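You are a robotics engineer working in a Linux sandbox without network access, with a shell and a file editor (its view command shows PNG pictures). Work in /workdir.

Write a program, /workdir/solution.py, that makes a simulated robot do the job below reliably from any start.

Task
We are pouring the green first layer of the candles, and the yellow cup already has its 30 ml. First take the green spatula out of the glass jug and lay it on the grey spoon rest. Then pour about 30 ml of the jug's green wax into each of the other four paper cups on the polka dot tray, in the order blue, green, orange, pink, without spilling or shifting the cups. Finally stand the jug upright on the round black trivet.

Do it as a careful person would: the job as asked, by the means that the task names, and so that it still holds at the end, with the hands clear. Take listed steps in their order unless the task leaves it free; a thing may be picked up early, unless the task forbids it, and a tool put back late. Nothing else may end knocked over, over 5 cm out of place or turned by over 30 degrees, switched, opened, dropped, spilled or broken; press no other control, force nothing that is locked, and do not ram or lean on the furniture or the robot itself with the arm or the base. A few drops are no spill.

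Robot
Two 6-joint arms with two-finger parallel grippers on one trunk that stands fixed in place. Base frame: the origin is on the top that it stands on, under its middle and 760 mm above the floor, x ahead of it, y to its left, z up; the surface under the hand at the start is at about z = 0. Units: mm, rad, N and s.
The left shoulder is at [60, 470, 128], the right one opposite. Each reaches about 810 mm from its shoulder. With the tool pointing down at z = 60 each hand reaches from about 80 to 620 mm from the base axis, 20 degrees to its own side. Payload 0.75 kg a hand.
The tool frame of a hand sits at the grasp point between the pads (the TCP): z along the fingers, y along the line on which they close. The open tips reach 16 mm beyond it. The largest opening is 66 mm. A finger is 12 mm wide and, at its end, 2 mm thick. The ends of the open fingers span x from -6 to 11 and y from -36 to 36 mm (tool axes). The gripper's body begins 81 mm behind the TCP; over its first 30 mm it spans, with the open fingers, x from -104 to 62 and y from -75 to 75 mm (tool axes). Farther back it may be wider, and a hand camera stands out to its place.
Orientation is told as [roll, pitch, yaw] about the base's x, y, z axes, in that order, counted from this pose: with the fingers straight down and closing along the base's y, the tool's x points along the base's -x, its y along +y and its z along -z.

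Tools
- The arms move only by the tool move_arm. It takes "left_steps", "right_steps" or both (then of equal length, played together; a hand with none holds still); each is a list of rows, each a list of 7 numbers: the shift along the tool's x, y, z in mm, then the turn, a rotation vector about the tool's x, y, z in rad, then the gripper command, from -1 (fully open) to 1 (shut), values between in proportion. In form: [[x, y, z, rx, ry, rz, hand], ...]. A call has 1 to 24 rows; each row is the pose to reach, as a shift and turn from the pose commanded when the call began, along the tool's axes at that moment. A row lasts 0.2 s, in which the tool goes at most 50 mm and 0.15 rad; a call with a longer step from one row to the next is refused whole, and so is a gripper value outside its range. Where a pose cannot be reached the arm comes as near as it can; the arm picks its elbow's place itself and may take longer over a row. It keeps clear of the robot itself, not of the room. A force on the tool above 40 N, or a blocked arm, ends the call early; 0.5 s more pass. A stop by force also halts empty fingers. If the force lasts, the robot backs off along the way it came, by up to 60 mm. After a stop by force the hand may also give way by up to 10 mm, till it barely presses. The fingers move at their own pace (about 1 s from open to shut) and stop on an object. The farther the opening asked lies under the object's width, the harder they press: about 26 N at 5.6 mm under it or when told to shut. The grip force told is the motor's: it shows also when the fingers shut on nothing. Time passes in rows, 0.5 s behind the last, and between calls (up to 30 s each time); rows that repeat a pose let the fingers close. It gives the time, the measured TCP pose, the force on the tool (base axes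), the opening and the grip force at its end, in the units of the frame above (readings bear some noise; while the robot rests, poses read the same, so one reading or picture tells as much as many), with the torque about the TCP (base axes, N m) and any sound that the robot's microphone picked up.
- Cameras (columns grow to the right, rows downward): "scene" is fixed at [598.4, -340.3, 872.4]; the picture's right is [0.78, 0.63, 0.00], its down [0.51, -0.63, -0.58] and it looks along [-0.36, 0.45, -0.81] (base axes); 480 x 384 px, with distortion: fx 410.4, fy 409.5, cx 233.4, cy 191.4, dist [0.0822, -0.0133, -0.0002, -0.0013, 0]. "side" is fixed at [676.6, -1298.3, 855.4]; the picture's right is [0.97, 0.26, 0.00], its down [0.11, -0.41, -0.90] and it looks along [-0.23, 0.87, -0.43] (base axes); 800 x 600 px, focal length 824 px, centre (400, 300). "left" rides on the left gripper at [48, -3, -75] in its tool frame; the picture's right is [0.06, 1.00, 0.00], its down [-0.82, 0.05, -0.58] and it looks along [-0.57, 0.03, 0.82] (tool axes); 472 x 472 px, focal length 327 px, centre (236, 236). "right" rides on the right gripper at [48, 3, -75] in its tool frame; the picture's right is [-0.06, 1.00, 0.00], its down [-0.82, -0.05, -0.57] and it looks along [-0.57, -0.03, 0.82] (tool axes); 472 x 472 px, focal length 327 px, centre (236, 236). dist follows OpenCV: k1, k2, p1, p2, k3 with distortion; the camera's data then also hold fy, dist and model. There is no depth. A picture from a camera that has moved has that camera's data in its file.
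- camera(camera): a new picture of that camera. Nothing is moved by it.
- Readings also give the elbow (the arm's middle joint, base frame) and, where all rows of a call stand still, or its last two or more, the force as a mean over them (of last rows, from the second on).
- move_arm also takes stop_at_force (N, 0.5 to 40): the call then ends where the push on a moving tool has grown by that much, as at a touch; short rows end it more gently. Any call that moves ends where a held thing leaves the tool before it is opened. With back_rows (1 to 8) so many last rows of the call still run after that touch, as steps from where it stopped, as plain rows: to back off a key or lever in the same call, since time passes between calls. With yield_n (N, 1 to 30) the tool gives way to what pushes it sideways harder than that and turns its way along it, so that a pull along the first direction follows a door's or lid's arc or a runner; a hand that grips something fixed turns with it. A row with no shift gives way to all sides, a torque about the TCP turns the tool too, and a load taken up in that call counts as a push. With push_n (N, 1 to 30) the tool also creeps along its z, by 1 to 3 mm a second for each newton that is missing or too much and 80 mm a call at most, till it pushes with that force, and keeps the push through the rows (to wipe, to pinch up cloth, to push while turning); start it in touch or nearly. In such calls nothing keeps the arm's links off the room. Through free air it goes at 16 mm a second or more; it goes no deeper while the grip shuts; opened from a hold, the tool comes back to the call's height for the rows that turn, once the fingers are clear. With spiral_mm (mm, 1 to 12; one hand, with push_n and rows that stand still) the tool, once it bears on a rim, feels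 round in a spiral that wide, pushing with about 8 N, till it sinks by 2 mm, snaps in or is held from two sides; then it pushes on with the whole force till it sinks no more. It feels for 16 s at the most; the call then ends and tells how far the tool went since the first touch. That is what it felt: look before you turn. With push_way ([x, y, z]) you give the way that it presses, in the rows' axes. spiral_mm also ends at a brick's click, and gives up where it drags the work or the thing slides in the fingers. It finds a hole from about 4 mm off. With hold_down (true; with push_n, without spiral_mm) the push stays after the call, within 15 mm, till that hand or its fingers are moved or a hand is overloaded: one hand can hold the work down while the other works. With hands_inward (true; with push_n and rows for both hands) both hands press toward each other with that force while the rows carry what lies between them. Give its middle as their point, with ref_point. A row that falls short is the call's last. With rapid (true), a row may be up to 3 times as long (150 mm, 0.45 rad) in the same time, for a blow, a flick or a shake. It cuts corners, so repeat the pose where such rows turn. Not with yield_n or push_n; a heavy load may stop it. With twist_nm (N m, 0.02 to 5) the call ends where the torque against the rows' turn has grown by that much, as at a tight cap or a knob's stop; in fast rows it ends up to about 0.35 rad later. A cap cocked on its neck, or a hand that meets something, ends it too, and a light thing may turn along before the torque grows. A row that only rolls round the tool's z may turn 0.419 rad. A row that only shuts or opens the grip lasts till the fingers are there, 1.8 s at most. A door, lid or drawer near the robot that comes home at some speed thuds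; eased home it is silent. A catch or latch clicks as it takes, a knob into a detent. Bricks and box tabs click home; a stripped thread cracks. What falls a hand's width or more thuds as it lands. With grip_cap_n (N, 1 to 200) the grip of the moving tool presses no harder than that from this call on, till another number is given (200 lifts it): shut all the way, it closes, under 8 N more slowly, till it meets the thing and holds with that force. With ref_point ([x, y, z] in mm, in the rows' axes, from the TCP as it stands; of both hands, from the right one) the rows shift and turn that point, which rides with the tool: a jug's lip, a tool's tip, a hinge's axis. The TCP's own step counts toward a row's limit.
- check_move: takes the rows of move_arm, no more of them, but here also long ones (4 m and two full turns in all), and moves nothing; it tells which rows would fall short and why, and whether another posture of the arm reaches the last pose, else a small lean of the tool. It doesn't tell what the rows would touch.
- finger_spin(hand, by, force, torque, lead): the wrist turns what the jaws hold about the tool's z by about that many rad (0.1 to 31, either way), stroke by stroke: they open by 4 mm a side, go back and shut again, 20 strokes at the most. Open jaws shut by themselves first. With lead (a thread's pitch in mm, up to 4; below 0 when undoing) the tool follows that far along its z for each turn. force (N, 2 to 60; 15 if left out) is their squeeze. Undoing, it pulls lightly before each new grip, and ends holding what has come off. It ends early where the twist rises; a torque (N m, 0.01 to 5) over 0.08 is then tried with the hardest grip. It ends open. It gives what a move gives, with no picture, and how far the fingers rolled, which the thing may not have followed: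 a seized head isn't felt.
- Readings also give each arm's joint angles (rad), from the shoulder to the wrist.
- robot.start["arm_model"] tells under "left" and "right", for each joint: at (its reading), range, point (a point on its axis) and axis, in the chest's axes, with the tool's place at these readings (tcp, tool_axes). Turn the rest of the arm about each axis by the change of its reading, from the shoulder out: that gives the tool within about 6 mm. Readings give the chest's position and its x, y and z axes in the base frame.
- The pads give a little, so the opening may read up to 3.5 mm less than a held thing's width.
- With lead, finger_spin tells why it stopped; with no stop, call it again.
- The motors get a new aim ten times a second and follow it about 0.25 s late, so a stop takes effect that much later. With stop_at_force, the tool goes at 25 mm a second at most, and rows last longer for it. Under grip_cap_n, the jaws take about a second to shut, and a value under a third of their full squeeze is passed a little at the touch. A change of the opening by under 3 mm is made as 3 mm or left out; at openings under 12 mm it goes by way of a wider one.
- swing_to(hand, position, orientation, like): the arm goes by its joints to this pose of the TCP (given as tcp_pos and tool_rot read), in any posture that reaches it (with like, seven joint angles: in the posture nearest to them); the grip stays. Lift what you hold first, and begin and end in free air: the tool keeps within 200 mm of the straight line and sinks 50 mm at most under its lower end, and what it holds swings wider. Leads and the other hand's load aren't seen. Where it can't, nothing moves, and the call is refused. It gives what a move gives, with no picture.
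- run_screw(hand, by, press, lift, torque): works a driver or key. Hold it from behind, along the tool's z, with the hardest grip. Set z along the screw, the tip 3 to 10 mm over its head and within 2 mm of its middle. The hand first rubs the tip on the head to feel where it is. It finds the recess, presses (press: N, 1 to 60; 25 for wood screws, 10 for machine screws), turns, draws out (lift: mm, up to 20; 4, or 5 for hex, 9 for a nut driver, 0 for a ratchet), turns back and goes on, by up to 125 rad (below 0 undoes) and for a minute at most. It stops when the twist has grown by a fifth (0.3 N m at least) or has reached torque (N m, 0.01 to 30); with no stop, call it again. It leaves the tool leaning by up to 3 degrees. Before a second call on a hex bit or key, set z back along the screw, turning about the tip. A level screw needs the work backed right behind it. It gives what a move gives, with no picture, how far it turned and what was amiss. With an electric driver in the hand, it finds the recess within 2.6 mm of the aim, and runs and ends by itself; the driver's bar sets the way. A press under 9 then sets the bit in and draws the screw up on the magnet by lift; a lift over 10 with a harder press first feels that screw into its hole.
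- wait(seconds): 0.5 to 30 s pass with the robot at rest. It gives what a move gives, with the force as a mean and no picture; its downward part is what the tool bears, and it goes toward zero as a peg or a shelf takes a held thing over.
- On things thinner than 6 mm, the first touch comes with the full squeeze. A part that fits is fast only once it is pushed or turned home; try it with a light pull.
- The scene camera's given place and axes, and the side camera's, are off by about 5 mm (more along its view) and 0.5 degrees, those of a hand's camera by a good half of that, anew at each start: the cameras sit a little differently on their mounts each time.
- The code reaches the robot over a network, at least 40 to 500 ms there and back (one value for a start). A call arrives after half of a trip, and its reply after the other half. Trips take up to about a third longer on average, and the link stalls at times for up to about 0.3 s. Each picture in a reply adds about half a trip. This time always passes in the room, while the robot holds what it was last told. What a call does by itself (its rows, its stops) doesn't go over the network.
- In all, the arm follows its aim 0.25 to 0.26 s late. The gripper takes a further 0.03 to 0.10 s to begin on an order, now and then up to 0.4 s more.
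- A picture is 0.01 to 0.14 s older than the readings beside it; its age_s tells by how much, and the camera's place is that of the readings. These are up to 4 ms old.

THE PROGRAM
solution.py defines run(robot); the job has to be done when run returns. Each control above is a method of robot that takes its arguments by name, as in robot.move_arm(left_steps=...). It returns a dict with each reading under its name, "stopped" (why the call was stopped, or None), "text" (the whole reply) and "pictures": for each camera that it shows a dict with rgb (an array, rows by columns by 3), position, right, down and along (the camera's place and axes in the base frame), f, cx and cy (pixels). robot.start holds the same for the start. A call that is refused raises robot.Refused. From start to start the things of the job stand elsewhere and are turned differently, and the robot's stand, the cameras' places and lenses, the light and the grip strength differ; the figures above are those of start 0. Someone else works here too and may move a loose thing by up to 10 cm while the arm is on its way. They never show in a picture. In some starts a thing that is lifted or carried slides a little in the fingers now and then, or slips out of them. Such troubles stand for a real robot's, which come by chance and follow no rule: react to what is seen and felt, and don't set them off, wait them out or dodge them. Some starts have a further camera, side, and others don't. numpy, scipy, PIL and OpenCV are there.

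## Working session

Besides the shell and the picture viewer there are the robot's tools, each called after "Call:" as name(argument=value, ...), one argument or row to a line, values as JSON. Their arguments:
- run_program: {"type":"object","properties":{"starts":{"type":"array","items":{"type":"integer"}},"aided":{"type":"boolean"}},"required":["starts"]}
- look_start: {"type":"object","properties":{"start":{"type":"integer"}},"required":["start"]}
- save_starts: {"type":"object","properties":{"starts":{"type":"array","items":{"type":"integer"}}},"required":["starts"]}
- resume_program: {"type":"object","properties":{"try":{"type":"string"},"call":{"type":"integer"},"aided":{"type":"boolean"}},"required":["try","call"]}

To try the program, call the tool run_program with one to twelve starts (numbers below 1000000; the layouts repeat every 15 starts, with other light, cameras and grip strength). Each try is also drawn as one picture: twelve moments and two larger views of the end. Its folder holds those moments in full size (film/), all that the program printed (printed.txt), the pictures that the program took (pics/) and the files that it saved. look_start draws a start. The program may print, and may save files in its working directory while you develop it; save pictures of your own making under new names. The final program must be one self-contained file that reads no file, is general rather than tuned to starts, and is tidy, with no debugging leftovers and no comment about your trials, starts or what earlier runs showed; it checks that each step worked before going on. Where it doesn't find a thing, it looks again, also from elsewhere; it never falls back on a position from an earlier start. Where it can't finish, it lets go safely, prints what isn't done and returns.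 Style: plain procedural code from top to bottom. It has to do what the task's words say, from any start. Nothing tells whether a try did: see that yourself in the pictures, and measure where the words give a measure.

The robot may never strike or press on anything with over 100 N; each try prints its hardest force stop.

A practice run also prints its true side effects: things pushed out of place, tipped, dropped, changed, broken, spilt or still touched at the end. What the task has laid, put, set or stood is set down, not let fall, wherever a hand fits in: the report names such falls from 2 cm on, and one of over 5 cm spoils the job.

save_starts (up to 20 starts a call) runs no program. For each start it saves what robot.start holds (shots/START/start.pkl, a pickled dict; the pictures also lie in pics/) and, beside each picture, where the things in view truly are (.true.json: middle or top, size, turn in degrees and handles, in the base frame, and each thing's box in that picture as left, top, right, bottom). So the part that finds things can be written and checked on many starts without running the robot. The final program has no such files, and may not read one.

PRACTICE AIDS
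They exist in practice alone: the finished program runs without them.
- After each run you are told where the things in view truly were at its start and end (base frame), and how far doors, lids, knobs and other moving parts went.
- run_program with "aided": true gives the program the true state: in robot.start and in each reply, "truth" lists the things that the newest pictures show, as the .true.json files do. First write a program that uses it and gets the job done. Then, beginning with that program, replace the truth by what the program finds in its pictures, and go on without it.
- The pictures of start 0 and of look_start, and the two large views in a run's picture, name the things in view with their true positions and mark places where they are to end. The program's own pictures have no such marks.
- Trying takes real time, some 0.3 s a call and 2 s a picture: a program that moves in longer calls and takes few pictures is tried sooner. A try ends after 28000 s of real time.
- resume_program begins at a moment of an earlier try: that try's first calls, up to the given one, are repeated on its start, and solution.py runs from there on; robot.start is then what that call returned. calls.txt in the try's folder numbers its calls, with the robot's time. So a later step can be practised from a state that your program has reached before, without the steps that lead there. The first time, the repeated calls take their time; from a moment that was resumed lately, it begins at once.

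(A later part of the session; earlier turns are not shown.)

```bash
cd /workdir; cat src/c_move.py src/d_vis.py
```

```text
# ---------------------------------------------------------------- moving the arms
# Joint angles are the true ones: the readings plus the offsets found by calibrate().

def slack(hand, q):
    """How far (rad) a posture is from joint limits, the trunk, a straight elbow and a straight wrist."""
    if q is None:
        return -1.0
    read, limits = q - S["error"][hand][6:], S["arm"][hand]["range"]
    return min((read - limits[:, 0]).min() - 0.05, (limits[:, 1] - read).min() - 0.05,
               3 * (1.3 - read[0]), 0.6 * (read[2] - 0.7), abs(read[4]) - 0.12)


def posture(hand, p, R):
    """Joint angles for a tool pose, with the wrist's angle above zero; None if there are none."""
    wrist = p - 200 * R[:, 2] - S["arm"][hand]["point"][1]
    if np.linalg.norm(wrist) > 600:
        return None
    swing = np.radians(bearing(wrist)) * np.sign(S["arm"][hand]["axis"][0, 2])
    for roll, spin in ((0, 0), (0, 2), (0, -2), (1.2, 0), (-1.2, 0)):
        q = ik(hand, p, R, [swing, 0.2, 1.4, roll, 0.8, spin])
        if q is not None:
            if q[4] < 0:
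                q = q * [1, 1, 1, 1, -1, 1] + [0, 0, 0, np.pi, 0, np.pi]
            q = (q + np.pi) % (2 * np.pi) - np.pi
            if slack(hand, q) > 0:
                return q
    return None


def arm_balls(hand, q):
    """Balls (x, y, z, radius) that enclose the hand and the forearm."""
    p, R, points, _ = chain(hand, q)
    forearm = np.c_[np.linspace(points[2], p - 200 * R[:, 2], 5), np.full(5, 45)]
    return np.vstack([np.c_[HAND_BALLS[:, :3] @ R.T + p, HAND_BALLS[:, 3]], forearm])


def clearance(a, b):
    return (np.linalg.norm(a[:, None, :3] - b[:, :3], axis=2) - a[:, None, 3] - b[:, 3]).min()


def joints_now(hand):
    return read_joints(hand) + S["error"][hand][6:]


def tool_now(hand="left"):
    return fk(hand, joints_now(hand))


def opening():
    return S["reply"]["left_gripper_width"]


def play(hand, path, jaws=None, trim=None):
    """Runs through the postures, one a row. The trim makes up for sag and friction."""
    if jaws is not None:
        S["jaws"][hand] = 1 - jaws / 33
    trims = np.linspace(S["trim"][hand], S["trim"][hand] if trim is None else trim, len(path) + 1)[1:]
    poses = [fk(hand, q - S["error"][hand][6:] + t) for q, t in zip(path, trims)]
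    for first in range(0, len(poses), 24):
        (p0, R0), part = S["told"][hand], poses[first:first + 24]
        rows = [np.r_[(p - p0) @ R0, rotvec(R0.T @ R), S["jaws"][hand]].tolist() for p, R in part]
        S["reply"] = reply = S["robot"].move_arm(**{hand + "_steps": rows})
        if reply["stopped"] or "out of reach" in reply["text"]:
            S["told"][hand], S["aim"][hand] = read_pose(reply, hand), joints_now(hand)
            return False
        S["told"][hand] = part[-1]
    S["aim"][hand], S["trim"][hand] = path[-1], trims[-1]
    return True


def eased(count):
    u = np.arange(1, count + 1) / count
    return u * u * (3 - 2 * u)


def timed(hand, path, pace):
    """Rows along the postures, at most pace mm long, that come to rest at the end of each call."""
    poses = [fk(hand, q) for q in path]
    steps = [max(np.linalg.norm(b[0] - a[0]), 320 * np.linalg.norm(rotvec(a[1].T @ b[1])), 130 * turn, 1e-6)
             for a, b, turn in zip(poses, poses[1:], np.abs(np.diff(path, axis=0)).max(1))]
    run = np.r_[0, np.cumsum(steps)]
    count = 2 + int(1.5 * run[-1] / pace)
    calls = -(-count // 24)
    shares = np.concatenate([call + eased(min(count, 24)) for call in range(calls)]) / calls
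    return list(np.transpose([np.interp(shares * run[-1], run, angles) for angles in np.transpose(path)]))


def pose_path(hand, poses, q):
    """The postures along the poses, starting near q; None if one of them is out of reach."""
    path = []
    for p, R in poses:
        step = ik(hand, p, R, q)
        if slack(hand, step) < -0.04 or np.abs(step - q).max() > 0.4:
            return None
        q = step
        path.append(q)
    return path


def line_path(hand, q, p, R=None, pace=25, arch=0):
    """The rows from the posture q to a pose, straight or in an arch so high; None if out of reach."""
    p0, R0 = fk(hand, q)
    turn = np.zeros(3) if R is None else rotvec(R @ R0.T)
    shares = np.linspace(0, 1, 2 + int(max(np.linalg.norm(p - p0), 320 * np.linalg.norm(turn), 3 * arch) / 6))
    path = pose_path(hand, [(p0 + (p - p0) * u + arch * np.sin(np.pi * u) * UP, rot(turn * u) @ R0) for u in shares], q)
    return path and timed(hand, path, pace)


def comfort(path):
    """The least slack on a path with the jug. Its load calls for a well bent elbow."""
    return min(min(slack("left", q), 0.5 * (q[2] - 1.0)) for q in path) if path else -1.0


def slide(p, R=None, pace=25, jaws=None, trim=None):
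    """Moves the left tool in a straight line."""
    path = line_path("left", S["aim"]["left"], p, R, pace)
    return path is not None and play("left", path, jaws, trim)


def settle(hand="left", rounds=3, within=1.0):
    """Trims the command until the tool is where it is meant to be."""
    for _ in range(rounds):
        (p, R), (p_aim, R_aim) = tool_now(hand), fk(hand, S["aim"][hand])
        if max(np.linalg.norm(p - p_aim), 150 * np.linalg.norm(rotvec(R @ R_aim.T))) < within:
            break
        lag = np.clip(S["aim"][hand] - joints_now(hand), -0.05, 0.05)
        if not play(hand, [S["aim"][hand]] * 2, trim=S["trim"][hand] + 0.85 * lag):
            break


def set_jaws(width):
    return play("left", [S["aim"]["left"]], jaws=width)


def swing(hand, q, jaws=None):
    """Goes to a posture with the wrist bent the other way; both ends must be high and free."""
    read = q - S["error"][hand][6:]
    p, R = fk(hand, read)
    S["reply"] = S["robot"].swing_to(hand=hand, position=p.tolist(), like=np.insert(read, 2, 0).tolist(),
                                     orientation=Rotation.from_matrix(R @ TOOL_DOWN).as_euler("xyz").tolist())
    S["told"][hand], S["aim"][hand], S["trim"][hand] = (p, R), q, np.zeros(6)
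    if S["reply"]["stopped"] or np.abs(joints_now(hand) - q).max() > 0.2:
        S["told"][hand], S["aim"][hand] = read_pose(S["reply"], hand), joints_now(hand)
        return False
    return play(hand, [q], jaws)


def travel(hand, q, jaws=66):
    """Moves an empty hand to a posture, without dipping on the way."""
    for _ in range(3):
        q0 = S["aim"][hand]
        if q0[4] * q[4] < 0:
            arrived = swing(hand, q, jaws)
        else:
            path = np.linspace(q0, q, 13)
            heights = [fk(hand, step)[0][2] for step in path]
            path[:, 1] -= (min(heights[0], heights[-1]) - min(heights)) / 250 * np.sin(np.linspace(0, np.pi, 13))
            arrived = play(hand, timed(hand, path, 42), jaws, np.zeros(6))
        if arrived:
            return
    raise Failed(f"the {hand} arm is held up")


# ---------------------------------------------------------------- pictures

def make_view(name, picture):
    rgb = cv2.GaussianBlur(picture["rgb"].astype(np.float32), (0, 0), 0.6)
    red, green, blue = np.moveaxis(rgb, 2, 0)
    told = np.array(picture["position"], float), squared([picture["right"], picture["down"], picture["along"]])
    view = dict(picture, name=name, told=told, rgb=rgb, hsv=cv2.cvtColor(rgb / 255, cv2.COLOR_RGB2HSV),
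                white=rgb.min(2), light=60 * np.log(rgb.mean(2) + 20),
                grey=600 * cv2.GaussianBlur((blue - red) / (rgb.sum(2) + 30), (0, 0), 0.8),
                lime=np.clip(green - blue - 3 * np.maximum(red - 0.8 * green, 0), 0, 255))
    S["clear"].setdefault(name, np.ones(red.shape, np.float32))
    if name in HANDS:
        tool = told[1] @ S["mount"][name][1].T
        view["q"] = read_joints(name, (told[0] - tool @ S["mount"][name][0], tool))
    return view


def snap(name):
    return make_view(name, S["robot"].camera(camera=name)["pictures"][name])


def camera_pose(view, error=None):
    """A camera's error is its mount's shift and turn, then the offsets of its arm's joints."""
    name = view["name"]
    error = S["error"][name] if error is None else error
    c, R = view["told"]
    if name in HANDS:
        p, tool = fk(name, view["q"] + error[6:])
        c, R = p + tool @ S["mount"][name][0], tool @ S["mount"][name][1]
    return c + R @ error[:3], R @ rot(error[3:6])


def project(view, points, pose=None):
    c, R = pose or camera_pose(view)
    local = (np.asarray(points, float) - c) @ R
    depth = np.maximum(local[..., 2], 1)
    x, y = local[..., 0] / depth, local[..., 1] / depth
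    if view.get("dist") is not None:
        k1, k2, p1, p2, k3 = view["dist"]
        r2 = np.minimum(x * x + y * y, 1.5)
        gain = 1 + k1 * r2 + k2 * r2 ** 2 + k3 * r2 ** 3
        x, y = (x * gain + 2 * p1 * x * y + p2 * (r2 + 2 * x * x),
                y * gain + p1 * (r2 + 2 * y * y) + 2 * p2 * x * y)
    return np.stack([view["cx"] - 0.5 + view["f"] * x, view["cy"] - 0.5 + view.get("fy", view["f"]) * y], -1)


def sample(image, uv, order=1):
    return map_coordinates(image, [uv[..., 1], uv[..., 0]], order=order)


def in_sight(view, uv):
    return sample(S["clear"][view["name"]], uv) > 0.9


def colour_at(view, points):
    """Hue, saturation and value where the points show; all 0 outside the picture."""
    uv = project(view, points)
    return [sample(view["hsv"][..., k], uv, 0) for k in range(3)]


def angle_gap(a, b):
    return np.abs((a - b + 180) % 360 - 180)


def view_posture(hand, target, heading, slope, distance, above=14):
    """The posture in which the camera, looking so steeply down, sees the target so far above its middle."""
    R = tool_axes(heading, 55 + above - slope)
    p = target - distance * (rot_z(heading) @ rot_y(slope))[:, 0] - R @ S["mount"][hand][0]
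    return posture(hand, p, R) if p[2] > FLYING_HEIGHT and slope > 20 else None


def free_way(hand, q0, q1, avoid):
    gaps = [clearance(arm_balls(hand, q), avoid) for q in np.linspace(q0, q1, 9)]
    return gaps[-1] > 30 and min(gaps) >= min(gaps[0], 25)


def look(hand, target, turn, slope, distance, avoid=None):
    """Takes a picture of the target, turned so far from the arm's own bearing, or as nearly so as the
    arm can while it keeps clear of the other arm and the balls to avoid. Gives a list of one view, or none."""
    other = HANDS[hand == "left"]
    avoid = np.vstack([arm_balls(other, S["aim"][other]), TRUNK] + ([] if avoid is None else [avoid]))
    heading = bearing(target - S["arm"][hand]["point"][1]) + turn
    changes = product((0, -10, 10, -20, 20, -35, 35, -55, 55), (0, -7, 7, -14, -22, -30), (0, -30, 30, 60, 110, 180))
    for change in sorted(changes, key=lambda change: np.abs(change) @ [0.1, 0.16, 0.04]):
        q = view_posture(hand, target, *np.add(change, (heading, slope, distance)))
        if slack(hand, q) > 0.17 and free_way(hand, S["aim"][hand], q, avoid):
            travel(hand, q)
            return [snap(hand)]
    return []


# ---------------------------------------------------------------- outlines
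# An outline is a row of points, each with the way in which the picture gets brighter and its tangent.

def outline_of(x, y, z, sign):
    """A closed, anticlockwise outline that is brighter outside (sign 1) or inside (sign -1)."""
    along = unit(np.c_[np.roll(x, -1) - np.roll(x, 1), np.roll(y, -1) - np.roll(y, 1), 0 * x])
    return np.stack([np.c_[x, y, np.full(len(x), z)], sign * np.cross(along, UP), along], 1)


def ring(radius, z, sign=-1, count=60):
    angle = np.arange(count) * 2 * np.pi / count
    return outline_of(radius * np.cos(angle), radius * np.sin(angle), z, sign)


def mirrored(half, z, sign):
    """The outline whose upper half runs through the corners (x, y) from +x to -x."""
    corners = np.vstack([half, np.array(half)[::-1] * [1, -1]])
    run = np.r_[0, np.cumsum(np.linalg.norm(np.diff(corners, axis=0), axis=1))]
    return outline_of(*(np.interp(np.arange(0, run[-1], 3.0), run, corners[:, k]) for k in (0, 1)), z, sign)


def teardrop(radius, spout, spread, sign):
    angle = np.arange(0, 181, 3.0)
    r = radius + spout * np.clip(1 - np.hypot(angle, 2) / spread, 0, 1)
    return mirrored(np.c_[r * np.cos(np.radians(angle)), r * np.sin(np.radians(angle))], LIP[2], sign)


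CUP_RIM = ring(CUP_RADIUS, CUP_TOP)
JUG_RIM = np.vstack([teardrop(51.8, 15.3, 26, 1), teardrop(48, 13.5, 21, -1)])
TRIVET_EDGE = ring(73.5, 12, 1, 120)
REST_EDGE = mirrored([(108, 0), (107, 6), (102, 14), (95, 20), (85, 23.5), (10, 23.5), (0, 31), (-10, 37),
                      (-20, 42), (-30, 45), (-50, 47), (-70, 44), (-80, 40), (-90, 34), (-100, 24), (-105, 17),
                      (-108, 0)], 18, -1)
SPATULA_EDGE = mirrored([(103, 0), (101, 5), (96, 8.5), (85, 10), (40, 9), (-5, 7.8), (-20, 8.5), (-28, 12),
                         (-38, 18), (-47, 21), (-60, 22.3), (-95, 22.5), (-103, 18), (-105, 0)], 0, -1)


def placed(outline, p, R=np.eye(3)):
    moved = outline @ R.T
    moved[:, 0] += p
    return moved


def search(views, channel, outline, centre, half, yaws=(0,), scales=(1,), step=2.0, count=1):
    """The best level places (p, R, score) for the outline near centre, from the views as seen from above."""
    reach = int(np.hypot(*outline[:, 0, :2].T).max() * max(scales) / step) + 2
    ticks = np.arange(-int(half / step) - reach, int(half / step) + reach + 1) * step
    x, y = np.meshgrid(centre[0] + ticks, centre[1] + ticks)
    grid = np.dstack([x, y, np.full(x.shape, centre[2] + outline[0, 0, 2])])
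    field, seen = np.zeros(x.shape + (2,), np.float32), np.zeros(x.shape, np.float32)
    for view in views:
        uv = project(view, grid)
        slope = np.dstack(np.gradient(cv2.GaussianBlur(sample(view[channel], uv), (0, 0), 0.7))[::-1])
        clear = cv2.erode(np.float32(in_sight(view, uv)), np.ones((5, 5)))
        field += clear[..., None] * slope / (np.linalg.norm(slope, axis=2, keepdims=True) + 2)
        seen += clear
    field /= np.maximum(seen, 1)[..., None]
    best = np.full(np.subtract(x.shape, 2 * reach), -1, np.float32)
    best_yaw = np.zeros(best.shape)
    for yaw, scale in product(yaws, scales):
        shape = placed(outline, 0, rot_z(yaw))
        cells = np.rint(shape[:, 0, :2] * scale / step).astype(int) + reach
        kernel = np.zeros((2 * reach + 1, 2 * reach + 1, 2), np.float32)
        np.add.at(kernel, (cells[:, 1], cells[:, 0]), shape[:, 1, :2] / len(shape))
        score = cv2.matchTemplate(field, kernel, cv2.TM_CCORR)
        best_yaw[score > best] = yaw
        best = np.maximum(best, score)
    found = []
    for _ in range(count):
        row, col = np.unravel_index(best.argmax(), best.shape)
        p = np.array([x[0, col + reach], y[row + reach, 0], centre[2]])
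        found.append((p, rot_z(best_yaw[row, col]), best[row, col]))
        cv2.circle(best, (int(col), int(row)), int(1.1 * reach), -1, -1)
    return found


def edges(view, channel, outline, width, least=8):
    """For each point of the outline: the edge's pixel within width, its normal, and whether there is one."""
    pose = camera_pose(view)
    uv = project(view, outline[:, 0], pose)
    across, along = (project(view, outline[:, 0] + outline[:, k], pose) - uv for k in (1, 2))
    normal = unit(along[:, ::-1] * [1, -1])
    normal *= np.sign((normal * across).sum(1))[:, None]
    shifts = np.linspace(-width, width, 61)
    line = uv[:, None] + shifts[:, None] * normal[:, None]
    rise = sample(view[channel], line + 0.7 * normal[:, None]) - sample(view[channel], line - 0.7 * normal[:, None])
    top = (rise * (1 - 0.3 * (shifts / width) ** 2)).argmax(1)
    good = in_sight(view, line).all(1) & (rise.max(1) > least) & (top > 0) & (top < len(shifts) - 1)
    return uv + shifts[top][:, None] * normal, normal, good


def misfit(view, points, found, pose):
    uv, normal, good = found
    return ((project(view, points[good], pose) - uv[good]) * normal[good]).sum(1)


def soften(gaps, scale=0.7):
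    return np.sign(gaps) * np.sqrt(np.log1p((gaps / scale) ** 2))


def fit(views, channel, outline, p, R, spread=LEVEL, widths=(5, 3, 2)):
    """The pose near (p, R) that lays the outline on the pictures' edges, and the share of it that lies on them.
    The spread tells how far the pose may be off, as a shift and a turn in the thing's own axes."""
    poses, x = [camera_pose(view) for view in views], np.zeros(6)

    def pose_at(x):
        return p + R @ (x * spread)[:3], R @ rot((x * spread)[3:])

    def gaps(x):
        points = placed(outline, *pose_at(x))[:, 0]
        return np.concatenate([[]] + [misfit(view, points, *pair) for view, *pair in zip(views, found, poses)])

    for width in widths:
        found = [edges(view, channel, placed(outline, *pose_at(x)), width) for view in views]
        x = least_squares(lambda x: np.r_[soften(gaps(x), width / 3) / 2, x], x, ftol=1e-4, x_scale="jac").x
    seen = sum(in_sight(view, project(view, placed(outline, *pose_at(x))[:, 0])).sum() for view in views)
    return (*pose_at(x), (np.abs(gaps(x)) < 1.5).sum() / max(seen, 0.6 * len(outline)))


# ---------------------------------------------------------------- the cups, and calibration on them

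def cup_colour(view, p):
    wall = np.vstack([placed(ring(35 - 0.1 * depth, CUP_TOP - depth, 1), p) for depth in (6, 11, 16, 22)])
    facing = (unit(camera_pose(view)[0] - wall[:, 0]) * (wall[:, 1] - 0.1 * UP)).sum(1) > 0.15
    if facing.sum() < 20:
        return None
    hue, saturation, value = colour_at(view, wall[facing, 0])
    share = {name: np.mean((angle_gap(hue, h) < 14) & (saturation > 0.3) & (value > 0.25)) for name, h in HUES.items()}
    name = max(share, key=share.get)
    return name if share[name] > 0.4 else None


def spot_cups(view, centre, half):
    cups = {}
    for p, _, score in search([view], "white", CUP_RIM, centre, half, scales=(0.94, 1, 1.06), count=9):
        name = cup_colour(view, p) if score > 0.3 else None
        if name:
            cups.setdefault(name, p)
    return cups


def learn_fingers(hand, views):
    """The open fingers are what stays dark in all views. Keeps their mask and their tips' corners."""
    brightest = np.max([view["rgb"].max(2) for view in views if view["name"] == hand], 0)
    rows, cols = brightest.shape
    seeds = [(int(0.52 * rows), int(0.08 * cols)), (int(0.52 * rows), int(0.92 * cols))]
    limit = max(np.median(brightest[r - 5:r + 5, c - 5:c + 5]) for r, c in seeds) + 40
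    parts = label(brightest < limit)[0]
    corners, fingers = [], np.zeros((rows, cols), np.uint8)
    for inward, seed in zip((1, -1), seeds):
        finger = parts == parts[seed]
        pixels = np.argwhere(finger)[:, ::-1]
        fingers |= finger
        corners += [pixels[(pixels @ way).argmax()] for way in ((0.6 * inward, -0.8), (inward, 0.1))]
    S["clear"][hand] = np.float32(cv2.dilate(fingers, np.ones((7, 7), np.uint8)) == 0)
    S["tips"][hand] = np.array(corners)


def adjust(views, cups, found):
    """Fits the cameras' errors and the cups' places to the rims' edges and the fingertips in all views."""
    names = sorted({view["name"] for view in views})
    spread = np.concatenate([HAND_CAMERA_SPREAD if name in HANDS else FIXED_CAMERA_SPREAD for name in names])

    def split(x):
        errors = dict(zip(names, (x[:len(spread)] * spread).reshape(-1, 12)))
        return errors, np.c_[x[len(spread):].reshape(-1, 2), np.zeros(len(cups))]

    def residuals(x):
        errors, places = split(x)
        points = np.vstack([CUP_RIM[:, 0] + p for p in places])
        gaps = [misfit(view, points, f, camera_pose(view, errors[view["name"]])) for view, f in zip(views, found)]
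        for hand, view in {view["name"]: view for view in views if view["name"] in HANDS}.items():
            (c, R), error = S["mount"][hand], errors[hand]
            off = project(view, FINGERTIPS, (c + R @ error[:3], R @ rot(error[3:6]))) - S["tips"][hand]
            gaps.append(np.repeat(0.4 * off.ravel(), 10))
        return np.r_[soften(np.concatenate(gaps)) / 2, x[:len(spread)]]

    x = np.r_[np.concatenate([S["error"][name] for name in names]) / spread, np.array(list(cups.values()))[:, :2].ravel()]
    errors, places = split(least_squares(residuals, x, ftol=1e-4, max_nfev=15).x)
    for hand in HANDS:
        S["aim"][hand] = S["aim"][hand] + (errors[hand] - S["error"][hand])[6:]
    S["error"].update(errors)
    return dict(zip(cups, places))


def calibrate(views, centre):
    """Finds the cups, and from them how the joints' readings and the cameras' mounts are off."""
    for hand in HANDS:
        learn_fingers(hand, views)
    spotted = [spot_cups(view, centre, 260) for view in views]
    cups = {name: np.median([s[name] for s in spotted if name in s], 0)
            for name in HUES if sum(name in s for s in spotted) > 1}
    if len(cups) < 3:
        return cups
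    found = []
    for view, s in zip(views, spotted):
        rims = np.array([project(view, CUP_RIM[:, 0] + s.get(name, p)) for name, p in cups.items()])
        good = [name in s and np.linalg.norm(s[name] - p) < 70 for name, p in cups.items()]
        normals = unit(rims - rims.mean(1, keepdims=True))
        found.append((rims.reshape(-1, 2), normals.reshape(-1, 2), np.repeat(good, len(CUP_RIM))))
    cups = adjust(views, cups, found)
    for width in (6, 3.5, 2):
        rims = np.vstack([placed(CUP_RIM, p) for p in cups.values()])
        cups = adjust(views, cups, [edges(view, "white", rims, width * (1 if view["name"] in HANDS else 0.6))
                                    for view in views])
    return cups
```

```bash
cd /workdir; cat src/e_find.py src/f_spatula.py
```

```text
# ---------------------------------------------------------------- finding things

SHAPES = {  # picture channel, outline, yaws to try, least score, height and manner of the close looks
    "jug": ("light", JUG_RIM, range(0, 360, 8), 0.33, 90, [(0, 74, 230), (-60, 74, 230), (60, 74, 230)]),
    "spoon rest": ("grey", REST_EDGE, range(0, 360, 4), 0.6, 15, [(0, 72, 310), (-45, 66, 310)]),
    "trivet": ("light", TRIVET_EDGE, (0,), 0.42, 15, [(0, 62, 340)]),
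    "spatula": ("lime", placed(SPATULA_EDGE, 10 * UP), range(0, 360, 3), 0.5, 10, [(0, 72, 310), (-45, 62, 310)]),
}


def sweep():
    """Places all over the table, to look at one after the other."""
    return [TABLE_MIDDLE + [x, y, 0] for y in (0, 220, -220, 420) for x in (-110, 130)]


def survey():
    """Finds the five cups and calibrates both arms on them."""
    for hand in HANDS[::-1]:
        travel(hand, PARK)
    views = [snap("scene")]
    cups = spot_cups(views[0], TABLE_MIDDLE, 450)
    for place in sweep():
        if len(cups) < 2:
            for view in look("left", place, 0, 65, 380):
                cups = spot_cups(view, place, 260)
    for extra in (0, 12):
        if not cups:
            break
        centre = np.mean(list(cups.values()), 0)
        for hand, side in (("right", 1), ("left", -1)):
            travel(HANDS[hand == "left"], PARK)
            for turn, slope, distance in ((-60, 58, 320), (-20, 46, 340), (0, 68, 310), (30, 56, 290), (65, 62, 320))[::side]:
                views += look(hand, centre + 70 * UP, side * turn + extra, slope, distance + 2 * extra)
        cups = S["cups"] = calibrate(views, centre)
        dbg("cups", cups, *[(n, e[:3], np.degrees(e[6:])) for n, e in S["error"].items() if n in HANDS])
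        if all(name in cups for name in ORDER):
            return
    raise Failed("the cups were not all found")


def guesses(name):
    """Where a thing may be: where it was last seen, where the scene camera suggests, then anywhere."""
    channel, outline, yaws = SHAPES[name][:3]
    if name in S["places"]:
        yield S["places"][name][0] * [1, 1, 0]
    for p, _, _ in search([snap("scene")], channel, outline, TABLE_MIDDLE, 480, yaws[::2], step=3, count=3):
        if np.linalg.norm(p - S["arm"]["left"]["point"][1]) < 850:
            yield p
    yield from sweep()


def find(name, hand="left", avoid=None):
    """Looks for a thing until it has been seen from close by. Gives its pose and those views."""
    channel, outline, yaws, least, height, looks = SHAPES[name]
    for guess in guesses(name):
        for _ in range(2):
            views = [view for manner in looks for view in look(hand, guess + height * UP, *manner, avoid)]
            p, R, score = search(views, channel, outline, guess, 150, yaws)[0]
            dbg("find", name, guess, p, bearing(R[:, 0]), "score %.2f" % score)
            if score < 0.75 * least or np.linalg.norm(p - guess) < 40:
                break
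            guess = p
        if score > least:
            S["places"][name] = fit(views, channel, outline, p, R)[:2]
            dbg("  found", S["places"][name][0], bearing(S["places"][name][1][:, 0]))
            return (*S["places"][name], views)
    raise Failed(f"the {name} was not found")


def still_there(name, views, within):
    """Whether the views show the thing where it was last found."""
    channel, outline, yaws, least = SHAPES[name][:4]
    p, R = S["places"][name]
    p_now, R_now, share = fit(views, channel, outline, p, R, widths=(7, 4, 2))
    moved = np.linalg.norm(placed(outline, p_now, R_now)[:, 0] - placed(outline, p, R)[:, 0], axis=1).max()
    dbg("still there", name, p_now - p, "moved %.1f share %.2f" % (moved, share))
    return share > 0.3 and (moved if len(yaws) > 1 else np.linalg.norm(p_now - p)) < within


def wax_in(view, p, inside):
    """The millilitres in an upright cup or jug, from the height at which its far wall turns dark."""
    floor, floor_radius, top, top_radius = inside
    c = camera_pose(view)[0]
    heights = np.arange(floor - 4, top - 20, 0.2)
    radii = floor_radius + (top_radius - floor_radius) * (heights - floor) / (top - floor)
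    angle = np.radians(bearing(p - c) + np.arange(-56, 57, 4))
    wall = p + radii[:, None, None] * np.c_[np.cos(angle), np.sin(angle), 0 * angle] + heights[:, None, None] * UP
    shade = np.median(sample(view["white"], project(view, wall)), axis=1)
    rise = shade[24:] - shade[:-24]
    k = (rise / (shade[:-24] + 40)).argmax()
    if shade[k] > 0.55 * shade[k + 24]:
        return 0.0
    level = np.interp((shade[k] + shade[k + 24]) / 2, np.maximum.accumulate(shade[k:k + 25]), heights[k:k + 25])
    radius = np.interp(level, heights, radii)
    return max(0.0, np.pi * (level - floor) * (radius ** 2 + radius * floor_radius + floor_radius ** 2) / 3000)


# ---------------------------------------------------------------- the spatula
# The spatula's frame has x toward the end of its handle. S["hold"] is the tool's pose in the held thing's frame.

def tool_for(p, R):
    return p + R @ S["hold"][0], R @ S["hold"][1]


def held_pose(tool):
    R = tool[1] @ S["hold"][1].T
    return tool[0] - R @ S["hold"][0], R


def note_hold(p, R):
    p_tool, R_tool = tool_now()
    S["hold"] = (p_tool - p) @ R, R.T @ R_tool


def raised(p, height=FLYING_HEIGHT):
    return np.r_[p[:2], max(p[2], height)]


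def back_off(distance, jaws):
    """Opens the left hand, draws it back along its fingers and lifts it."""
    S["holding"] = None
    set_jaws(jaws)
    p, R = fk("left", S["aim"]["left"])
    slide(p - distance * R[:, 2], pace=12)
    slide(raised(fk("left", S["aim"]["left"])[0], 250), trim=np.zeros(6))


def spatula_in_jug():
    """The pose of the spatula that leans in the jug, or None."""
    jug, _, views = find("jug")
    views = views + look("left", jug + 110 * UP, 0, 50, 300)
    poses = [(jug + rot_z(yaw) @ [40, 0, 94], rot_z(yaw) @ rot_y(-57)) for yaw in range(0, 360, 3)]
    spine = np.outer(np.arange(-50, 100, 5), [1, 0, 0])
    green = [sum(sample(view["lime"], project(view, p + spine @ R.T)).mean() for view in views) for p, R in poses]
    p, R, share = fit(views, "lime", SPATULA_EDGE, *poses[np.argmax(green)], FREE, (14, 7, 4, 2.5))
    dbg("spatula in jug", p, R[:, 0] * 100, "share %.2f" % share)
    return (p, R) if share > 0.4 else None


def spatula_lying():
    p, R, views = find("spatula")
    return fit(views, "lime", SPATULA_EDGE, p + 10 * UP, R, FREE, (8, 4, 2.5))[:2]


def on_rest(lift=0):
    """The pose in which the spatula is let go: its blade in the bowl, its handle just over the trough."""
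    p, R = S["places"]["spoon rest"]
    return p + R @ [2, 0, 25.5 + lift], R @ rot_y(-9.5)


def take_spatula(p, R):
    """Grips the handle by its edges and lifts the spatula straight up. Tells whether it came along."""
    steep = R[2, 0] > 0.5
    for lean, flip in product((37, 25, 50, 10) if steep else (8, 0, 20), (0, 180)):
        axes = tool_axes(180, lean) @ rot_z(flip)
        S["hold"] = [72, 0, 0] - axes @ [2.5, 0, 9], axes
        p_tool, R_tool = tool_for(p, R)
        lowest = (p_tool + FINGERTIPS * [1, 0.5, 1] @ R_tool.T)[:, 2].min()
        p_tool = p_tool - R_tool[:, 2] * max(0, 1.5 - lowest)
        ready = p_tool - 70 * R_tool[:, 2]
        above = posture("left", raised(ready), R_tool)
        ends = [posture("left", p_tool, R_tool), posture("left", *tool_for(*on_rest())),
                posture("left", *tool_for(*on_rest(150)))]
        if min(slack("left", q) for q in ends + [above]) > 0.03:
            break
    else:
        raise Failed("the spatula is out of reach")
    travel("left", above)
    slide(ready)
    settle()
    p_now, R_now, share = fit([snap("left")], "lime", SPATULA_EDGE, p, R, FREE / 5, (10, 5, 3))
    shift = p_now + R_now @ [72, 0, 0] - p - R @ [72, 0, 0]
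    dbg("at spatula", lean, flip, shift, "share %.2f" % share)
    if share < 0.35 or np.linalg.norm(shift) > 8:
        slide(raised(ready))
        return False
    slide(p_tool - 15 * R_tool[:, 2], pace=15, jaws=44)
    settle()
    slide(p_tool, pace=8)
    settle(rounds=2)
    note_hold(p, R)
    set_jaws(0)
    dbg("gripped", opening(), tool_now()[0] - p_tool)
    S["holding"] = "spatula"
    blade = p - 105 * R[:, 0]
    if not (11 < opening() < 24 and slide(p_tool + (122 - blade[2]) * UP, pace=14) and opening() > 11):
        back_off(0, 44)
        return False
    S["reply"] = S["robot"].wait(seconds=3)
    return True


def lay_spatula():
    """Carries the spatula over the rest, sees how both lie, and lays it down."""
    for _ in range(4):
        slide(fk("left", S["aim"]["left"])[0] + UP * max(0, 165 - (held_pose(tool_now())[0][2] - 105 * held_pose(tool_now())[1][2, 0])))
        above = posture("left", *tool_for(*on_rest(160)))
        if above is None:
            raise Failed("the spoon rest is out of reach")
        play("left", timed("left", np.linspace(S["aim"]["left"], above, 9), 28), trim=np.zeros(6))
        slide(*tool_for(*on_rest(60)))
        settle()
        if opening() < 11:
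            break
        views = look("right", on_rest(10)[0], -15, 48, 400)
        if not still_there("spoon rest", views, 15):
            slide(*tool_for(*on_rest(160)))
            find("spoon rest", "right", spatula_balls())
            continue
        p, R = held_pose(tool_now())
        p_seen, R_seen, share = fit(views + [snap("scene")], "lime", SPATULA_EDGE, p, R, FREE, (12, 6, 3, 2))
        dbg("spatula in hand", p_seen - p, np.degrees(rotvec(R.T @ R_seen)), "share %.2f" % share)
        slide(*tool_for(*on_rest(14)), pace=12)
        settle()
        slide(*tool_for(*on_rest()), pace=5)
        settle(rounds=1, within=2)
        dbg("down", tool_now()[0] - tool_for(*on_rest())[0])
        break
    else:
        raise Failed("the spoon rest was not seen clearly")
    back_off(50, 27)
    S["places"]["spatula"] = on_rest()
    travel("right", PARK)


def spatula_balls():
    p, R = held_pose(tool_now())
    return np.array([[*(p + x * R[:, 0]), 30] for x in (-85, -40, 0, 40)])


def spatula_on_rest():
    """Whether blade and handle both lie low inside the rest's outline."""
    p_rest, R_rest = S["places"]["spoon rest"]
    views = [view for manner in SHAPES["spatula"][5] for view in look("left", p_rest + 15 * UP, *manner)]
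    p_rest, R_rest, score = search(views, "grey", REST_EDGE, p_rest, 120, range(0, 360, 2))[0]
    p, R, _ = search(views, "lime", SPATULA_EDGE, p_rest + 17 * UP, 120, range(0, 360, 3))[0]
    p, R, share = fit(views, "lime", SPATULA_EDGE, p, R @ rot_y(-5), FREE, (8, 4, 2.5))
    blade, handle = ((p + x * R[:, 0] - p_rest) @ R_rest for x in (-75, 75))
    dbg("on rest", blade, handle, "score %.2f share %.2f" % (score, share))
    return (share > 0.4 and abs(blade[0] + 70) < 28 and abs(blade[1]) < 25 and blade[2] < 25
            and abs(handle[1]) < 16 and handle[2] < 38)


def move_spatula():
    for _ in range(4):
        find("spoon rest")
        if take_spatula(*(spatula_in_jug() or spatula_lying())):
            lay_spatula()
            if spatula_on_rest():
                return
    raise Failed("the spatula does not lie on the spoon rest")
```

```bash
cd /workdir; cat src/g_jug.py src/h_run.py; cat dev/z_dev.py; cat dev/off.py; cat dev/sim.py; cat dev/v9.py
```

```text
# ---------------------------------------------------------------- the jug

def jug_balls(p, R):
    return np.c_[JUG_BALLS[:, :3] @ R.T + p, JUG_BALLS[:, 3]]


def loaded_balls(q):
    """The left arm together with the jug in its hand."""
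    return np.vstack([arm_balls("left", q), jug_balls(*held_pose(fk("left", q)))])


def cup_balls():
    """The cups, and the room that their wicks may take."""
    return np.array([[p[0], p[1], z, r] for p in S["cups"].values() for z, r in ((40, 50), (110, 72))])


def jug_lowest(p, R):
    """The height of the lowest point of the jug's foot and spout."""
    return min(p[2] - 44 * np.hypot(R[2, 0], R[2, 1]), (p + R @ [52, 0, 70])[2], (p + R @ LIP)[2])


def pour_pose(cup, heading, tilt, lift=0):
    """The jug with its lip over the cup, tilted so far, and just above the wicks."""
    R = rot_z(heading) @ rot_y(tilt)
    p = cup - rot_z(heading) @ [10, 0, 0] - R @ LIP
    return p + UP * (WICK_TOP + 7 + lift - jug_lowest(p, R)), R


def tilt_of(R):
    return np.degrees(np.arctan2(-R[2, 0], R[2, 2]))


def carry_path(p, R):
    """The way to a pose of the jug, arched where that keeps the wrist bent; None if there is none."""
    paths = [line_path("left", S["aim"]["left"], *tool_for(p, R), 22, arch) for arch in (0, 50, 100, 140)]
    return max(paths, key=lambda path: min(comfort(path), 0.18))


def take_jug():
    """Grips the jug's handle from the side, with one finger through it, and lifts the jug."""
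    for _ in range(4):
        travel("right", PARK)
        p, R, views = find("jug")
        fill = np.median([wax_in(view, p, JUG_INSIDE) for view in views])
        S["onset"] = np.clip(49.5 - (fill - 138) / 9, 20, 55) if fill else 25
        dbg("fill", [wax_in(view, p, JUG_INSIDE) for view in views], S["onset"])
        for heading, lean in product((83, -83, 72, -72), (66, 58, 74)):
            axes = tool_axes(heading, lean)
            S["hold"] = HANDLE + 5 * axes[:, 2], axes
            p_tool, R_tool = tool_for(p, R)
            ready = p_tool - 48 * R_tool[:, 2]
            above = posture("left", raised(ready, 250), R_tool)
            descent = None if above is None else line_path("left", above, ready)
            approach = descent and line_path("left", descent[-1], p_tool)
            lift = approach and line_path("left", approach[-1], p_tool + (WICK_TOP + 25) * UP)
            if lift and clearance(arm_balls("left", approach[0]), cup_balls()) > 0:
                break
        else:
            raise Failed("the jug's handle is out of reach")
        room = np.vstack([loaded_balls(q) for q in lift[::4] + [lift[-1]]] + [arm_balls("left", above)])
        travel("left", above, 22)
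        play("left", descent)
        settle()
        views = look("right", p + 110 * UP, 0, 50, 330, room)
        if not still_there("jug", views, 12):
            slide(raised(ready, 250))
            continue
        slide(p_tool - 14 * R_tool[:, 2], pace=8)
        settle()
        slide(p_tool, pace=5)
        settle(rounds=2)
        set_jaws(0)
        dbg("gripped", heading, lean, opening(), tool_now()[0] - p_tool)
        snap("left"), snap("right")
        if 6 < opening() < 14:
            S["holding"] = "jug"
            S["hold"] = HANDLE + rot_y(-GIVE) @ (5 * axes[:, 2]), rot_y(-GIVE) @ axes
            slide(*tool_for(p + 25 * UP, R), pace=5)
            settle()
            dbg_jug(snap("right"))
            if opening() > 6 and slide(*tool_for(p + (WICK_TOP + 25) * UP, R), pace=16) and opening() > 6:
                return
        back_off(48, 22)
    raise Failed("the jug could not be taken")


def plan_pour(cup):
    """The best heading of the jug at this cup, with the way there and the posture of the watching arm."""
    tilts = np.linspace(max(S["onset"] - 16, 0), S["onset"] + 12, 9)
    plans = []
    for heading in range(-180, 180, 3):
        poses = [tool_for(*pour_pose(cup, heading, tilt)) for tilt in tilts]
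        first = posture("left", *poses[0])
        path = first is not None and pose_path("left", poses, first)
        if path:
            plans.append((comfort(path), heading, path))
    for margin, heading, path in sorted(plans, key=lambda plan: -plan[0]):
        room = np.vstack([loaded_balls(q) for q in path[::4]])
        way = clearance(room, TRUNK) > 20 and carry_path(*pour_pose(cup, heading, tilts[0], 10))
        for distance, turn, slope in product((320, 350), (0, -20, 20, -40, 40, -60, 60, 85), (60, 56)) if way else ():
            watch = view_posture("right", cup + CUP_TOP * UP, heading + 180 + turn, slope, distance, 22)
            if slack("right", watch) > 0.12 and free_way("right", PARK, watch, room):
                dbg("plan", heading, "slack %.2f" % margin, distance, turn, slope, len(way), "way %.2f" % comfort(way), "watch %.2f" % slack("right", watch))
                return heading, tilts[0], way, watch
    raise Failed("there is no way to hold the jug over the cup")


def tilt_to(cup, heading, start, end, rows, lift=0):
    poses = [tool_for(*pour_pose(cup, heading, start + (end - start) * u, lift * u)) for u in eased(rows)]
    path = pose_path("left", poses, S["aim"]["left"])
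    if not (path and play("left", path) and opening() > 6):
        raise Failed("the jug could not be tilted")


def see_cup(name, view):
    """The cup's place in the watching camera's view, or None if it is not where it was."""
    p, _, share = fit([view], "white", CUP_RIM, S["cups"][name], np.eye(3), LEVEL + [0, 0, 3, 0, 0, 0], (6, 3, 2))
    return p if share > 0.5 else None


def wax_shows(view, p):
    mouth = np.vstack([ring(r, CUP_TOP, count=6 * r)[:, 0] for r in range(1, 33)]) + p
    hue, saturation, value = colour_at(view, mouth)
    return np.mean((angle_gap(hue, 145) < 30) & (saturation > 0.35)) > 0.01


def pour(name):
    cup = S["cups"][name]
    travel("right", PARK)
    heading, rest_tilt, way, watch = plan_pour(cup)
    play("left", way)
    travel("right", watch)
    settle()
    view = snap("right")
    dbg_jug(view)
    seen = see_cup(name, view)
    dbg("cup", name, seen - cup)
    tilt = S["onset"] - 6
    tilt_to(cup, heading, rest_tilt, tilt, 8)
    settle()
    dbg_jug(snap("right"))
    amount = 0
    while tilt < 100:
        view = snap("right")
        seen = see_cup(name, view)
        amount = wax_in(view, seen, CUP_INSIDE)
        shows = wax_shows(view, seen)
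        dbg("  t", S["reply"]["t"], "tilt", tilt, tilt_of(held_pose(tool_now())[1]), "ml", amount, shows, (held_pose(tool_now())[0] + held_pose(tool_now())[1] @ LIP - cup) @ rot_z(heading))
        if amount > PORTION - 2.5:
            break
        step = 0.8 if not (shows or amount) else 0.4 if amount < 18 else 0.2
        tilt_to(cup, heading, tilt, tilt + step, 1)
        tilt += step
    dbg_jug(view)
    tilt_to(cup, heading, tilt, tilt - 9, 3)
    S["reply"] = S["robot"].wait(seconds=2)
    view = snap("right")
    dbg("poured", name, wax_in(view, see_cup(name, view), CUP_INSIDE))
    S["onset"] = tilt
    tilt_to(cup, heading, tilt - 9, tilt - 16, 4, 10)


def stand_jug():
    """Stands the jug on the trivet and draws the hand away."""
    travel("right", PARK)
    trivet = find("trivet", "right", loaded_balls(S["aim"]["left"]))[0] + TRIVET_TOP * UP
    plans = []
    for heading in range(-180, 180, 5):
        p_tool, R_tool = tool_for(trivet, rot_z(heading))
        hover = posture("left", p_tool + (WICK_TOP + 10) * UP, R_tool)
        way = hover is not None and carry_path(trivet + (WICK_TOP + 10) * UP, rot_z(heading))
        descent = way and line_path("left", hover, p_tool)
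        away = descent and line_path("left", descent[-1], p_tool - 48 * R_tool[:, 2])
        if away and min(clearance(loaded_balls(descent[-1]), cup_balls()), clearance(arm_balls("left", away[-1]), cup_balls())) > 0:
            plans.append((comfort(descent + away), heading, way, descent))
    if not plans:
        raise Failed("the trivet is out of reach")
    margin, heading, way, descent = max(plans, key=lambda plan: plan[0])
    dbg("stand", heading, "slack %.2f" % margin, len(plans))
    travel("right", PARK)
    play("left", way)
    R = rot_z(heading)
    slide(*tool_for(trivet + 45 * UP, R), pace=16)
    settle()
    views = look("right", trivet + 70 * UP, 0, 45, 380, np.vstack([loaded_balls(q) for q in descent[::4]]))
    dbg_jug(views[0])
    slide(*tool_for(trivet + 14 * UP, R), pace=8)
    settle()
    for depth in (8, 4, 0, -3, -6):
        slide(*tool_for(trivet + depth * UP, R), pace=4)
        dbg("  down", depth, held_pose(tool_now())[0] - trivet, tilt_of(held_pose(tool_now())[1]))
        dbg_jug(snap("right"))
    back_off(48, 22)
    dbg_jug(snap("right"))
    views = [snap("right")]
    dbg("end", fit(views, "light", JUG_RIM, trivet, R, FREE))
    travel("right", PARK)
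    p, R, views = trivet, R, [v for m in SHAPES["jug"][5] for v in look("left", trivet + 90 * UP, *m)]
    p, R, share = fit(views, "light", JUG_RIM, trivet, R, widths=(10, 5, 3, 2))
    dbg("fill", p, share, [wax_in(view, p, JUG_INSIDE) for view in views])


# ---------------------------------------------------------------- the job

def run(robot):
    begin(robot)
    survey()
    move_spatula()
    take_jug()
    for name in ORDER:
        pour(name)
    stand_jug()


# ---- development harness
import pickle, os, traceback, time, zlib
def _fmt(a):
    if isinstance(a,np.ndarray): return np.array2string(a,precision=1,suppress_small=True,max_line_width=300).replace('\n','')
    if isinstance(a,(float,np.floating)): return '%.1f'%a
    if isinstance(a,dict): return ' '.join(f'{k}:{_fmt(v)}' for k,v in a.items())
    if isinstance(a,(list,tuple)): return '('+' '.join(_fmt(v) for v in a)+')'
    return str(a)
_OUT=[]
def dbg(*a):
    _OUT.append('[%d] '%S['robot'].n+' '.join(_fmt(v) for v in a))
    if globals().get('ECHO'): print(_OUT[-1])
def dbg_jug(view):
    p,R=held_pose(tool_now()); t=[x for x in S['robot'].truth if 'jug' in x['name']]
    S['robot'].marks.append((S['robot'].n,p,R,dict(S['error']),S['hold']))
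    dbg('    jug model',p+R@[-19,0,49],bearing(-np.cross(UP,R[:,1])),tilt_of(R),np.degrees(np.arcsin(R[2,1])),'w',opening(),'truth',[(x['centre'],x['yaw'],x['tilt']) for x in t])
class _Log:
    def __init__(s,robot,old=None,upto=0):
        s.r=robot; s.old=old; s.upto=upto; s.n=0; s.marks=[]; s.truth=[]
        s.start=old[0][2] if old else robot.start; s.log=[('start',{},dict(s.start))]
        s.Refused=robot.Refused if robot else type('Refused',(Exception,),{})
    def __getattr__(s,name):
        def call(**kw):
            s.n+=1
            if s.n<=s.upto:
                if s.n>=len(s.old): raise SystemExit('log ended')
                nm,k,rep=s.old[s.n]
                if nm!=name or k.get('camera')!=kw.get('camera') or (name=='move_arm' and set(k)!=set(kw)): raise SystemExit(f'replay differs at {s.n}: {nm} {list(k)} vs {name} {list(kw)}')
                if isinstance(rep,str): s.log.append((name,kw,rep)); raise s.Refused(rep)
            else:
                try: rep=dict(getattr(s.r,name)(**kw))
                except s.Refused as e: s.log.append((name,kw,str(e))); dbg('REFUSED',name,e); raise
            s.log.append((name,kw,rep)); s.truth=rep.get('truth') or s.truth
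            if name!='camera':
                odd=[l for l in rep['text'].split('\n') if not l.startswith(('t:','left_','right_','chest','left joints allow','right joints allow'))]
                if odd or rep['stopped']: dbg('!!',name,rep['stopped'],odd)
            return rep
        return call
_run=run
def run(robot):
    old=pickle.load(open(RESUME[0],'rb')) if RESUME else None
    L=_Log(robot,old,RESUME[1] if RESUME else 0); t=time.process_time()
    try: _run(L)
    except Exception: _OUT.append(traceback.format_exc()); print(_OUT[-1][-400:])
    finally:
        _OUT.append('cpu %.0f robot %.0f calls %d'%(time.process_time()-t,S['reply']['t'],L.n))
        open('dbg.txt','w').write('\n'.join(_OUT)+'\n'); pickle.dump(L.log,open('log.pkl','wb')); pickle.dump(L.marks,open('marks.pkl','wb')); pickle.dump({k:v for k,v in S.items() if k!='robot'},open('state.pkl','wb'))
# offline helpers
import sys,pickle,json,glob,time
for f in sorted(glob.glob('/workdir/src/[a-y]_*.py')): exec(compile(open(f).read(),f,'exec'))
np.set_printoptions(linewidth=200,suppress=True,precision=1)
class Fake: pass
def load_survey(s,run='008'):
    r=Fake(); r.start=pickle.load(open(f'/workdir/shots/{s}/start.pkl','rb')); begin(r); V=[]
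    for tag,rep,c in pickle.load(open(f'/workdir/runs/{run}_start{s}/log.pkl','rb')):
        if tag=='move': S['reply']=rep; continue
        n=list(rep['pictures'])[0]; V.append(make_view(n,rep['pictures'][n]))
    return V
def truth(s):
    return [t for f in glob.glob(f'/workdir/shots/{s}/pics/*.true.json') for t in json.load(open(f))['things']]
def true_cups(s):
    c=[np.array(x['centre'][:2]) for x in truth(s) if x['name']=='wicked paper cup']
    ref={'blue':(333,-59),'pink':(391,28),'yellow':(317,-149),'green':(227,-65),'orange':(280,60)}
    return {k:np.r_[min(c+[np.array(ref['yellow'])],key=lambda p:np.linalg.norm(p-v)),0] for k,v in ref.items()}
def big(v,s=1): return cv2.resize(np.uint8(v['rgb'][:,:,::-1]),None,fx=s,fy=s,interpolation=cv2.INTER_CUBIC)
def draw(im,uv,col,s=1):
    for u,v in uv.reshape(-1,2):
        if abs(u)<5000 and abs(v)<5000: cv2.circle(im,(int(round((u+.5)*s-.5)),int(round((v+.5)*s-.5))),0 if s<2 else 1,col,-1)
def tile(ims,cols):
    ims=list(ims); H=max(i.shape[0] for i in ims); W=max(i.shape[1] for i in ims)
    ims=[cv2.copyMakeBorder(i,0,H-i.shape[0],0,W-i.shape[1],0) for i in ims]
    while len(ims)%cols: ims.append(np.zeros_like(ims[0]))
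    return np.vstack([np.hstack(ims[k:k+cols]) for k in range(0,len(ims),cols)])
def rect(v,centre,yaw,z,hx,hy,step=0.5,ch='rgb'):
    x,y=np.meshgrid(np.arange(-hx,hx,step),np.arange(hy,-hy,-step)); P=np.dstack([x,y,np.full(x.shape,z)])@rot_z(yaw).T+[*centre,0]
    uv=project(v,P).astype(np.float32); im=cv2.remap(v[ch],uv[...,0],uv[...,1],cv2.INTER_CUBIC)
    return np.uint8(np.clip(im[...,::-1]*1.4,0,255)) if ch=='rgb' else im
def grid(im,hx,hy,step=0.5,d=20):
    for x in range(-(hx//d)*d,hx,d):
        for y in range(-(hy//d)*d,hy,d): cv2.circle(im,(int((x+hx)/step),int((hy-y)/step)),3 if x==y==0 else 1,(0,255,255),-1)
    return im
exec(open('/workdir/dev/z_dev.py').read()); ECHO=True
def replay(run_name,upto=10**6):
    old=pickle.load(open(f'/workdir/runs/{run_name}/log.pkl','rb')); L=_Log(None,old,upto)
    try: _run(L)
    except SystemExit as e: print(e)
    return L
def load_run(name):
    """state of a finished run + accessor for its views"""
    import os
    log=pickle.load(open(f'/workdir/runs/{name}/log.pkl','rb')); f=f'/workdir/runs/{name}/state.pkl'
    S.clear(); S.update(pickle.load(open(f,'rb'))); r=Fake(); r.n=0; r.truth=[]; r.marks=[]; S['robot']=r
    def V(i):
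        while log[i][0]!='camera': i+=1
        j=i
        while log[j][0] in('camera',) or isinstance(log[j][2],str): j-=1
        S['reply']=log[j][2]; n=list(log[i][2]['pictures'])[0]; return make_view(n,log[i][2]['pictures'][n])
    return log,V
# kinematic dry run of the planners
exec(open('/workdir/dev/off.py').read())
np.set_printoptions(precision=2)
class Sim:
    Refused=type('Refused',(Exception,),{}); n=0; truth=[]; marks=[]
    def __init__(s): s.start=pickle.load(open('/workdir/shots/1/start.pkl','rb'))
r=Sim(); begin(r); S['cups']=true_cups(int(sys.argv[1]) if len(sys.argv)>1 else 1); S['onset']=49
axes=tool_axes(83,66); S["hold"] = HANDLE + rot_y(-GIVE) @ (5 * axes[:, 2]), rot_y(-GIVE) @ axes
S['aim']['left']=posture('left',*tool_for(np.array([435,157,180.]),rot_z(-132))); print(S['aim']['left'],fk('right',PARK)[0],fk('left',PARK)[0])
for n in ORDER:
    t=time.time(); h,tl,way,w=plan_pour(S['cups'][n]); S['aim']['left']=way[-1]; S['onset']+=6; print(n,len(way),way[-1],w,time.time()-t)
    if n=='blue': print(np.array(way)[::2])
exec(open('/workdir/dev/off.py').read())
log,V=load_run('012_start7'); ims=[]; rng=np.random.default_rng(0)
for i in (111,116,141,152,160,165,206,217,222,271,282,287,344,361,367):
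    v=V(i); p,R=held_pose(tool_now()); t0=time.time()
    p1,R1,sh=fit([v],'light',JUG_RIM,p,R,np.array([6,6,10,.12,.06,.1]),(8,4,2.5)); dt=time.time()-t0
    tr=[x for x in log[i][2].get('truth',[]) if 'jug' in x['name']]
    h=rot_z(bearing(-np.cross(UP,R[:,1])))
    print(i,'lip shift',(p1+R1@LIP-p-R@LIP)@h,'turn',np.degrees(rotvec(R.T@R1)),'share %.2f'%sh,'centre',p1+R1@[-19,0,49]-tr[0]['centre'],p+R@[-19,0,49]-tr[0]['centre'],'%.2f s'%dt)
    im=big(v,2); draw(im,project(v,placed(JUG_RIM,p1,R1)[:,0]),(0,255,255),2); u=project(v,p+R@[0,0,97]).astype(int)*2
    im=cv2.copyMakeBorder(im,200,200,200,200,0)[u[1]+10:u[1]+390,u[0]+10:u[0]+390]; ims.append(im)
cv2.imwrite('/workdir/view/a.png',tile(ims,5))
```

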